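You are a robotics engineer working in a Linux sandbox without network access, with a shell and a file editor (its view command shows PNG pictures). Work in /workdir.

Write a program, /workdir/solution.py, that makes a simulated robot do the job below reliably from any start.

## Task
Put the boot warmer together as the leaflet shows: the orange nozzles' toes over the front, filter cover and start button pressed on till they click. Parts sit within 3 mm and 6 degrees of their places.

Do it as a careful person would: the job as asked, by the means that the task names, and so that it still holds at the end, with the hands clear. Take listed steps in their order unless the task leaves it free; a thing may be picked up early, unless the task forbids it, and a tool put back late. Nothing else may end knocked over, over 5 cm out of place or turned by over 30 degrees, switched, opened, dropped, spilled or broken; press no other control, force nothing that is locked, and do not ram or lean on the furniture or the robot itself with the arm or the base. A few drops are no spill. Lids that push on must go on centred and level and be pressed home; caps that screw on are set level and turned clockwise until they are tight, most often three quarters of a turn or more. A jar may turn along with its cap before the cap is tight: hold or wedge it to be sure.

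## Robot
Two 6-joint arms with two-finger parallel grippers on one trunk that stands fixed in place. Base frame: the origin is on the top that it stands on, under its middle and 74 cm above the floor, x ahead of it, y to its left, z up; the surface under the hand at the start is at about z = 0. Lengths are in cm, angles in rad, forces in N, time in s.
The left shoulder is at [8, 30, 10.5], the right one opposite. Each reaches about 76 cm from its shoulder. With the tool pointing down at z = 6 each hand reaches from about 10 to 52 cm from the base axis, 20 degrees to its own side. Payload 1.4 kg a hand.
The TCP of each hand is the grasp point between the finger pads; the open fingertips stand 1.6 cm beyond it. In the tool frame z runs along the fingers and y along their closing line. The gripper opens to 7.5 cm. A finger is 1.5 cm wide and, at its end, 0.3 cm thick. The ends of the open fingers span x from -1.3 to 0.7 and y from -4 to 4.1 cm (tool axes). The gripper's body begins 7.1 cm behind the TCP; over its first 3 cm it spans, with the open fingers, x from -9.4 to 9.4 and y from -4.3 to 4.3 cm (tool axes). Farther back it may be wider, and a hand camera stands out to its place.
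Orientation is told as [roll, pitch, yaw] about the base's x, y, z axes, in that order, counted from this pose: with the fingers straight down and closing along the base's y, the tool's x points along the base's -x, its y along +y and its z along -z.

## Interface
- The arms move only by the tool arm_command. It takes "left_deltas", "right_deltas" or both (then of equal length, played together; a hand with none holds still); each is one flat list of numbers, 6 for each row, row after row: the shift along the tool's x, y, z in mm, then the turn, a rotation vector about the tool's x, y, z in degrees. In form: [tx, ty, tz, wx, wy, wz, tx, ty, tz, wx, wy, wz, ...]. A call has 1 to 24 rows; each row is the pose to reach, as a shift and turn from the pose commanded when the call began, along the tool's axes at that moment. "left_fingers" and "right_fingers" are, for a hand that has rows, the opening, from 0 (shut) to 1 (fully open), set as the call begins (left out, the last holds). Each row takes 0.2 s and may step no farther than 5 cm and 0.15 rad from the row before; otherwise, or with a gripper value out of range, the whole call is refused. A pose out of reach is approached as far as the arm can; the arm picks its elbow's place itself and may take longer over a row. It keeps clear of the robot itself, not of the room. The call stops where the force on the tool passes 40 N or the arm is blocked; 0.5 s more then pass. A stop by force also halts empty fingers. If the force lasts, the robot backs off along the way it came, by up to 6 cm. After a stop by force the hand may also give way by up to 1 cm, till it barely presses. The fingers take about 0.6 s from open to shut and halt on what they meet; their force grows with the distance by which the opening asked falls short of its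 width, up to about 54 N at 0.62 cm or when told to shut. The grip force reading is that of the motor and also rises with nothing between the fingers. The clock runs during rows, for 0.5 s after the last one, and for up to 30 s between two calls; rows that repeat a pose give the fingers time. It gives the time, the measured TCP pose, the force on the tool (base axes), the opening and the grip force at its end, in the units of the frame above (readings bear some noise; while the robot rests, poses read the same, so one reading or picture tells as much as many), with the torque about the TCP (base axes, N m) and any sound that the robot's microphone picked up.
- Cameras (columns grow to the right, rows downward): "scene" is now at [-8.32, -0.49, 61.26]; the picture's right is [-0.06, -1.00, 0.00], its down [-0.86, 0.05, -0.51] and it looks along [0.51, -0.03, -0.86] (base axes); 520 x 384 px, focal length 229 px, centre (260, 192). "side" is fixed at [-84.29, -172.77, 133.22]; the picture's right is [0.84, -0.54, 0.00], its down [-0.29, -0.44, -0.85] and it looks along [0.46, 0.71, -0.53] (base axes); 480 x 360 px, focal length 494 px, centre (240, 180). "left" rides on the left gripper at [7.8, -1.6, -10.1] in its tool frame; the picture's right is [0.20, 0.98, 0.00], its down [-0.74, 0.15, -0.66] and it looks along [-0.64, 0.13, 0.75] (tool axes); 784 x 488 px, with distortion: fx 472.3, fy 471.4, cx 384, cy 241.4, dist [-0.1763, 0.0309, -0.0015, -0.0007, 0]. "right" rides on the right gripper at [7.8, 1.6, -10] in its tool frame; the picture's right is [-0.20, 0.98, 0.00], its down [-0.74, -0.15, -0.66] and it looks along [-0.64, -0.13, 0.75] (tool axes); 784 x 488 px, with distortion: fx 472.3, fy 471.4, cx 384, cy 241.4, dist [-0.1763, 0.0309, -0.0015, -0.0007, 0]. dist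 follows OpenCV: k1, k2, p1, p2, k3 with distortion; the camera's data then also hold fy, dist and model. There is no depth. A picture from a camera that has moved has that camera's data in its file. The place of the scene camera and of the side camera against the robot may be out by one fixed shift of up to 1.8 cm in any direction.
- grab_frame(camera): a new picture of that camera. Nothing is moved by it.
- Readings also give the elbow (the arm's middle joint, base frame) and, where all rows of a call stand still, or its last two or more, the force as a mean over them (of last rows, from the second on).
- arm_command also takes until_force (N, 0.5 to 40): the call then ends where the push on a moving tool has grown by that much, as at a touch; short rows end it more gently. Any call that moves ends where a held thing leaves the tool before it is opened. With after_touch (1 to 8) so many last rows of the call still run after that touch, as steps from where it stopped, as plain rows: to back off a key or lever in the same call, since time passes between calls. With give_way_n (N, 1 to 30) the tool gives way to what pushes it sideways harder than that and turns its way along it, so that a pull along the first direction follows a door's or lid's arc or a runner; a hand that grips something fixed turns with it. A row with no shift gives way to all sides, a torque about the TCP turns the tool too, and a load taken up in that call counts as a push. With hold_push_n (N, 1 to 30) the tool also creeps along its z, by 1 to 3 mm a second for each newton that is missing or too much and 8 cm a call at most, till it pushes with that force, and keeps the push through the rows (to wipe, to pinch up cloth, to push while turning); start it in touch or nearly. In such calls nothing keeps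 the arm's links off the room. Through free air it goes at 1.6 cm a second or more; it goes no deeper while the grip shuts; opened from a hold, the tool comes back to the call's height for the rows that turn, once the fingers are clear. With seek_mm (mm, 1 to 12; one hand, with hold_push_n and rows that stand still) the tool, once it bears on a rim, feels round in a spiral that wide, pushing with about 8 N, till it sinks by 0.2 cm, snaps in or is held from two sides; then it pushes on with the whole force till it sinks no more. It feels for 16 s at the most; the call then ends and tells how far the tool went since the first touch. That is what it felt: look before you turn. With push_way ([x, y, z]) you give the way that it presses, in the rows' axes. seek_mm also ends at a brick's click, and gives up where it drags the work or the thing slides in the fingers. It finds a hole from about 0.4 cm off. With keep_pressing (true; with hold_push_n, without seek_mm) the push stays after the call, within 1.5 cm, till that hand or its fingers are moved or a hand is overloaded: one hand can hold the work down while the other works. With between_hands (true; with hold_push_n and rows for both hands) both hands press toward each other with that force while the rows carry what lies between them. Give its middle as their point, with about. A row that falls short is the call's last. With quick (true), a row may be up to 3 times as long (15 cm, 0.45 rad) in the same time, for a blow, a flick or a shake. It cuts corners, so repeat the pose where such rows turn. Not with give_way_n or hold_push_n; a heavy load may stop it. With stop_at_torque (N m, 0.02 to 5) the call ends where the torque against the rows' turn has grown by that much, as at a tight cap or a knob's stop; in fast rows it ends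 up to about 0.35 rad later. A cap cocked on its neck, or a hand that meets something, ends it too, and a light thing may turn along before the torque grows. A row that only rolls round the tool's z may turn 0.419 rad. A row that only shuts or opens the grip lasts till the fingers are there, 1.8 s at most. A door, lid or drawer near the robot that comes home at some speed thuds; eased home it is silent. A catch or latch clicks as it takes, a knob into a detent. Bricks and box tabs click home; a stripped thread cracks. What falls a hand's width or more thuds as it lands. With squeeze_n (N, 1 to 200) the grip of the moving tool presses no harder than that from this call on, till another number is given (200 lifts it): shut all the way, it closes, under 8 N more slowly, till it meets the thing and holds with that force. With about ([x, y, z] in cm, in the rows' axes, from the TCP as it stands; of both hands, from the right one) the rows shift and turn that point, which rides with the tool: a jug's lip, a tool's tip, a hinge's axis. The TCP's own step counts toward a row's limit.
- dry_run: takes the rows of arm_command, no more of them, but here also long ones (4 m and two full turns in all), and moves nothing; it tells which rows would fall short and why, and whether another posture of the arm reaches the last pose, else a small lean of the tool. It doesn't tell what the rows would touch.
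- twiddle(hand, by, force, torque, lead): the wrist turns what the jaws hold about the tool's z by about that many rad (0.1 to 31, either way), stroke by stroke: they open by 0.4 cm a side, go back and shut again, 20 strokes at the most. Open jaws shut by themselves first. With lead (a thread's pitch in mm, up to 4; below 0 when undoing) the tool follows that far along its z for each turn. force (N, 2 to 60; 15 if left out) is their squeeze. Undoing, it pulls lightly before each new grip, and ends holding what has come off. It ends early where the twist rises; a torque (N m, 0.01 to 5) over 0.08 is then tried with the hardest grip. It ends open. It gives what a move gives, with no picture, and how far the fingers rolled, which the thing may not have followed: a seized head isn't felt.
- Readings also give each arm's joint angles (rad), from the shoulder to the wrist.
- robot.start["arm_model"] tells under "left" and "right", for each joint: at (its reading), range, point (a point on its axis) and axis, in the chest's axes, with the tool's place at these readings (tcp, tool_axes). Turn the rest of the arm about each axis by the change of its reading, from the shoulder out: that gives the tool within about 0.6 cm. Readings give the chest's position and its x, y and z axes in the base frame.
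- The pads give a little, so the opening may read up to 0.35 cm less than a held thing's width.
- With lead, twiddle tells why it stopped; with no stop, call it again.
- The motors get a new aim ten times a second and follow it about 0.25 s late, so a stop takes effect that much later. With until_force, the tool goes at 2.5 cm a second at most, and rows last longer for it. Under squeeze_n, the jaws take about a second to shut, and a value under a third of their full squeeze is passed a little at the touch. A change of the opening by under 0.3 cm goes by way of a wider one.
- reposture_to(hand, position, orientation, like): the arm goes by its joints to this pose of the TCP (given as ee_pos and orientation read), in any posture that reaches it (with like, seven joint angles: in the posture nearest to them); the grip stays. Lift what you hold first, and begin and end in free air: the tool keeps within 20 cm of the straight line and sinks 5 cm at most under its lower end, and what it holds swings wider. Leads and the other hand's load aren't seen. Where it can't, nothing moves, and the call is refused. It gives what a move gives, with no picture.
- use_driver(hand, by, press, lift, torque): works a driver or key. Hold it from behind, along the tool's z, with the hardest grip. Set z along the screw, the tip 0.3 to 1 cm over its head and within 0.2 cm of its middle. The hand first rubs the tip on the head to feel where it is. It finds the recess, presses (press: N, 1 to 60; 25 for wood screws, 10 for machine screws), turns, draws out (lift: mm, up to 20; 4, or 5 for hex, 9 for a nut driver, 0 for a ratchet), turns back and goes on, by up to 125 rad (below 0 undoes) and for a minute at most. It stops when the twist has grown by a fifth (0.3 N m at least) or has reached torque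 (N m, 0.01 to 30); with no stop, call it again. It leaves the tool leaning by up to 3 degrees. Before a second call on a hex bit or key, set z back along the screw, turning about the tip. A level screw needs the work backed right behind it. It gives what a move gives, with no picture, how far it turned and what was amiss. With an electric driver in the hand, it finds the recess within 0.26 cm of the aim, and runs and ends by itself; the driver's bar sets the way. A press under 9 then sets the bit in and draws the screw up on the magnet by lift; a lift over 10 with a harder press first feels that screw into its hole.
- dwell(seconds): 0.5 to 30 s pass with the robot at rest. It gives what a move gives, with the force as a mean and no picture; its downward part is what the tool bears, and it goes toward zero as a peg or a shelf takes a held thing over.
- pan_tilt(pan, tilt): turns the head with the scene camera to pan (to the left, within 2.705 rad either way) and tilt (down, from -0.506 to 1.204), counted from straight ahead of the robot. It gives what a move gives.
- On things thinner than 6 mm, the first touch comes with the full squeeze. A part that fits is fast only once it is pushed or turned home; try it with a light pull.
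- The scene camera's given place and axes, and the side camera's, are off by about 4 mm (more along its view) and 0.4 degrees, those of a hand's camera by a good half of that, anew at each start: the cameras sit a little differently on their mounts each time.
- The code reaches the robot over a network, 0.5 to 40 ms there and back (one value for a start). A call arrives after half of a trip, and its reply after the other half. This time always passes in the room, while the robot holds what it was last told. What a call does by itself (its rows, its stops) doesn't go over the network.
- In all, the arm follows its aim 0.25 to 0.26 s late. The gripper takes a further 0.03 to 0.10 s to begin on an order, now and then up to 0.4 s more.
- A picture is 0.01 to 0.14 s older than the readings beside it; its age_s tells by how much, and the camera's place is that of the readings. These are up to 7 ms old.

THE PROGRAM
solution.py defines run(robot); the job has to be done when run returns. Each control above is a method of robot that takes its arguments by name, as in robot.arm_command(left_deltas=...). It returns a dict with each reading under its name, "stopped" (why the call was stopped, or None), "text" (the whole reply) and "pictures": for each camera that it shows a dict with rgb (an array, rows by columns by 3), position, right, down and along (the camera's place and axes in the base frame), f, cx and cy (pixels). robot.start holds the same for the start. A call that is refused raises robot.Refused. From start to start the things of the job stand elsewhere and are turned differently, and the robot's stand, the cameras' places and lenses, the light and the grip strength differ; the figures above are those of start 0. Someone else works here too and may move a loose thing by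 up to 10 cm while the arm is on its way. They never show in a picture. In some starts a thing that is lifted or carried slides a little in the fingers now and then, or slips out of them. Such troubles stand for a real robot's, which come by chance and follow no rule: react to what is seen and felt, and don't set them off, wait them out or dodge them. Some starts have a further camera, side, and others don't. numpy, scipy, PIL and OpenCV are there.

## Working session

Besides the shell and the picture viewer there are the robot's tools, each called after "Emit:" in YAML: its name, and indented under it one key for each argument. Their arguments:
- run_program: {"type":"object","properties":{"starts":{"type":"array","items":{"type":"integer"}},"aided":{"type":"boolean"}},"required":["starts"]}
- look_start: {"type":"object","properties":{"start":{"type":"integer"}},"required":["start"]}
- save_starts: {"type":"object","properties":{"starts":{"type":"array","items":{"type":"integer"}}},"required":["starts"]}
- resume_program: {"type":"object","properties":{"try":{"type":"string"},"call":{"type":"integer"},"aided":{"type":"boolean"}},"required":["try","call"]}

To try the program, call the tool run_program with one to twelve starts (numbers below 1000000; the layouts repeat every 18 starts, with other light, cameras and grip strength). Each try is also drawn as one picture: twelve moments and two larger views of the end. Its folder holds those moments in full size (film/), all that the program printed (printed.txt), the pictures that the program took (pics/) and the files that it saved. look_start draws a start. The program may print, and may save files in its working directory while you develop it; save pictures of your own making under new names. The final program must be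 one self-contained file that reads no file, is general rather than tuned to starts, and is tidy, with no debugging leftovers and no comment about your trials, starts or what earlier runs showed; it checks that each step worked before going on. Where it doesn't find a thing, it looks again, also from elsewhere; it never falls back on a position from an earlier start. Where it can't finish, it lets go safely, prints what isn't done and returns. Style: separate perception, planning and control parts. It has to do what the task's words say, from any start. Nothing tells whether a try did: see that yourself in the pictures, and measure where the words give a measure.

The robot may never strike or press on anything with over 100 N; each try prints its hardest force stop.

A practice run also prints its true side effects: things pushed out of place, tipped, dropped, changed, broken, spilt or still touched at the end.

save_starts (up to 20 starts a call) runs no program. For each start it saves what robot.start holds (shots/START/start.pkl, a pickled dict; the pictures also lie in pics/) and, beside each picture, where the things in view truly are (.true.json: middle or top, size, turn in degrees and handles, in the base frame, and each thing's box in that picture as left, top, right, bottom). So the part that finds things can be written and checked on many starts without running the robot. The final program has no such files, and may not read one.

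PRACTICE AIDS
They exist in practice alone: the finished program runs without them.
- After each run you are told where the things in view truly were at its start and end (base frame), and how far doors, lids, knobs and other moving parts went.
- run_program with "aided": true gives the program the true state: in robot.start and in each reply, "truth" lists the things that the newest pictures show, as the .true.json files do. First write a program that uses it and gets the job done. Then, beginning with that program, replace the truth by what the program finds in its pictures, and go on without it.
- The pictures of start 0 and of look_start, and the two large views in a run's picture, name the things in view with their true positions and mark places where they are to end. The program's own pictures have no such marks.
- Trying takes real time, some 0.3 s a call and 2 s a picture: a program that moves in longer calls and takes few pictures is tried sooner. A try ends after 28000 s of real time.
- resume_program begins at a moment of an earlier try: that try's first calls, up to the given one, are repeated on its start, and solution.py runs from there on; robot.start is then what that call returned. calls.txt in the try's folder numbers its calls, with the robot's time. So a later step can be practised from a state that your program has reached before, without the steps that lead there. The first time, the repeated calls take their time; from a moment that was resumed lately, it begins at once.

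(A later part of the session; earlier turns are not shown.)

View /tmp/f320.png

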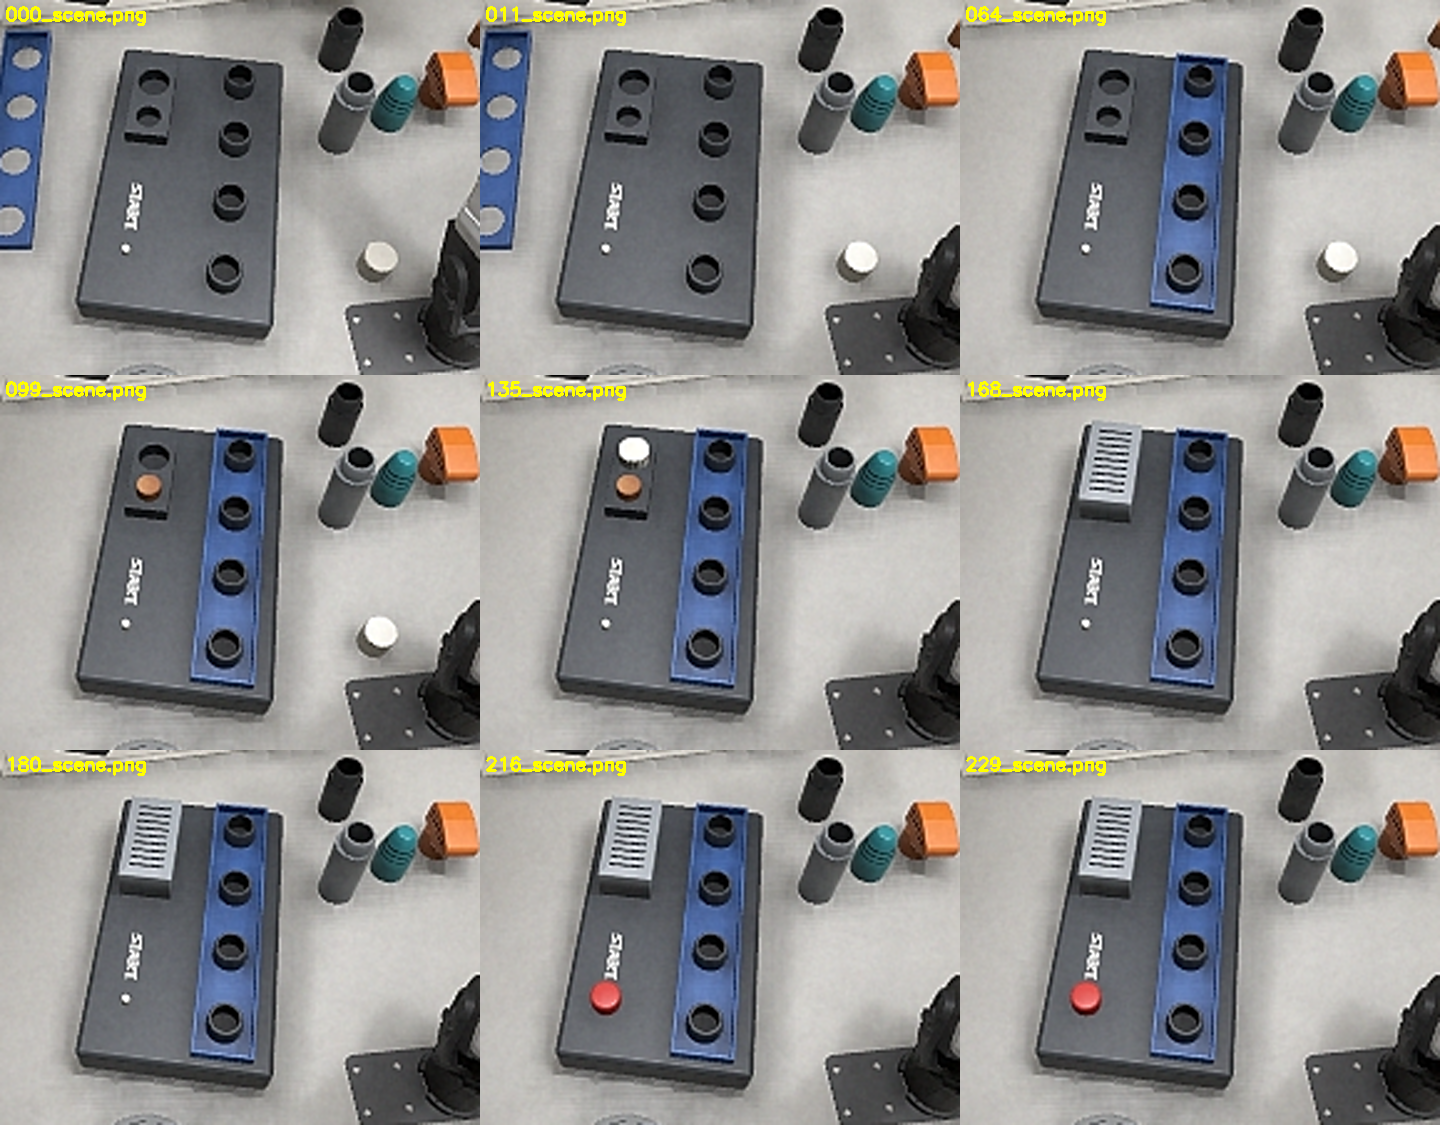

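```bash
cd /workdir && grep -n -i "latched\b.*=\|click\|snap" solution.py | cut -c1-150; grep -n "def press(" -A32 solution.py | cut -c1-135; cat runs/051_start329/printed.txt; grep -c dbg solution.py; grep -n "open(" solution.py | head -3
```

```text
516:    clicks: bool = False
521:        return self.part is not None and (self.part.latched or not self.clicks)
537:            [Slot(BUTTON, shift(*PEG, DECK), PEG_TOP - DECK, drop=0.2, fiddly=True, clicks=True),
538:             Slot(COVER, shift(*BLOCK, DECK), BLOCK_TOP - DECK, drop=0.3, hurdle=1.4, fiddly=True, clicks=True)],
910:        self.lost = self.doubted = self.seated = self.latched = False
921:        self.lost = self.seated = self.latched = False
1400:        """A snap latches the part that is nearest to the hand, and a pop undoes that."""
1402:        for word in re.findall("snap|click|pop", sound) if parts else []:
1403:            min(parts, key=lambda part: norm(part.middle() - hand.pose()[:3, 3])).latched = word != "pop"
2275:                body.seated = body.latched = False
2356:        body.seated = body.latched = False
2463:        """Presses a part home with the shut fingers, harder and harder until it clicks."""
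2481:            raise Setback(f"the {body.kind.name} has not clicked")
2511:        unlatched = [slot for slot in slots if slot.part]
2462:    def press(self, body, hand, tool):
2463-        """Presses a part home with the shut fingers, harder and harder until it clicks."""
2464-        arm = self.arms[hand]
2465-        self.attempts.append((hand, body, None))
2466-        arm.travel(arm.joints_for(shift(z=LIFT) @ body.pose() @ tool), FULL_OPENING)
2467-        before = body.middle()
2468-        if not self.look(hand.camera, body)[1] and body.lost or norm(body.middle() - before) > 1.5:
2469-            raise Setback(f"the {body.kind.name} is not where it was")
2470-        arm.grip(0)
2471-        arm.glide(shift(z=0.8) @ body.pose() @ tool)
2472-        arm.settle(shift(z=0.6) @ body.pose() @ tool, 0.2, FINGER_TIP[1])
2473-        arm.glide(shift(z=-0.3) @ body.pose() @ tool, 0.35)
2474-        for force in range(8, 33, 6):
2475-            if not body.latched:
2476-                arm.push(force, FINGER_TIP[1])
2477-        arm.relax()
2478-        arm.glide(shift(z=LIFT) @ hand.pose())
2479-        self.world.base.loosen(self.world.base.sliding(0.2, 0.7))
2480-        if not body.latched:
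2481-            raise Setback(f"the {body.kind.name} has not clicked")
2482-
2483-    # Deciding
2484-
2485-    def open_slots(self):
2486-        """What is left of the first step that is not done."""
2487-        return next(filter(None, ([slot for slot in step if not slot.done] for step in self.steps)), [])
2488-
2489-    def choose(self, slots, loose):
2490-        """The next move toward filling the slots with loose parts; what lies astray on the base is taken first."""
2491-        strays = [body for body in loose if body.parent is self.world.base]
2492-        if strays:
2493-            loose = [max(strays, key=lambda body: body.middle()[2])]
2494-        slots = [slot for slot in slots if any(body.kind is slot.kind for body in loose)]
The boot warmer is put together.
0
```

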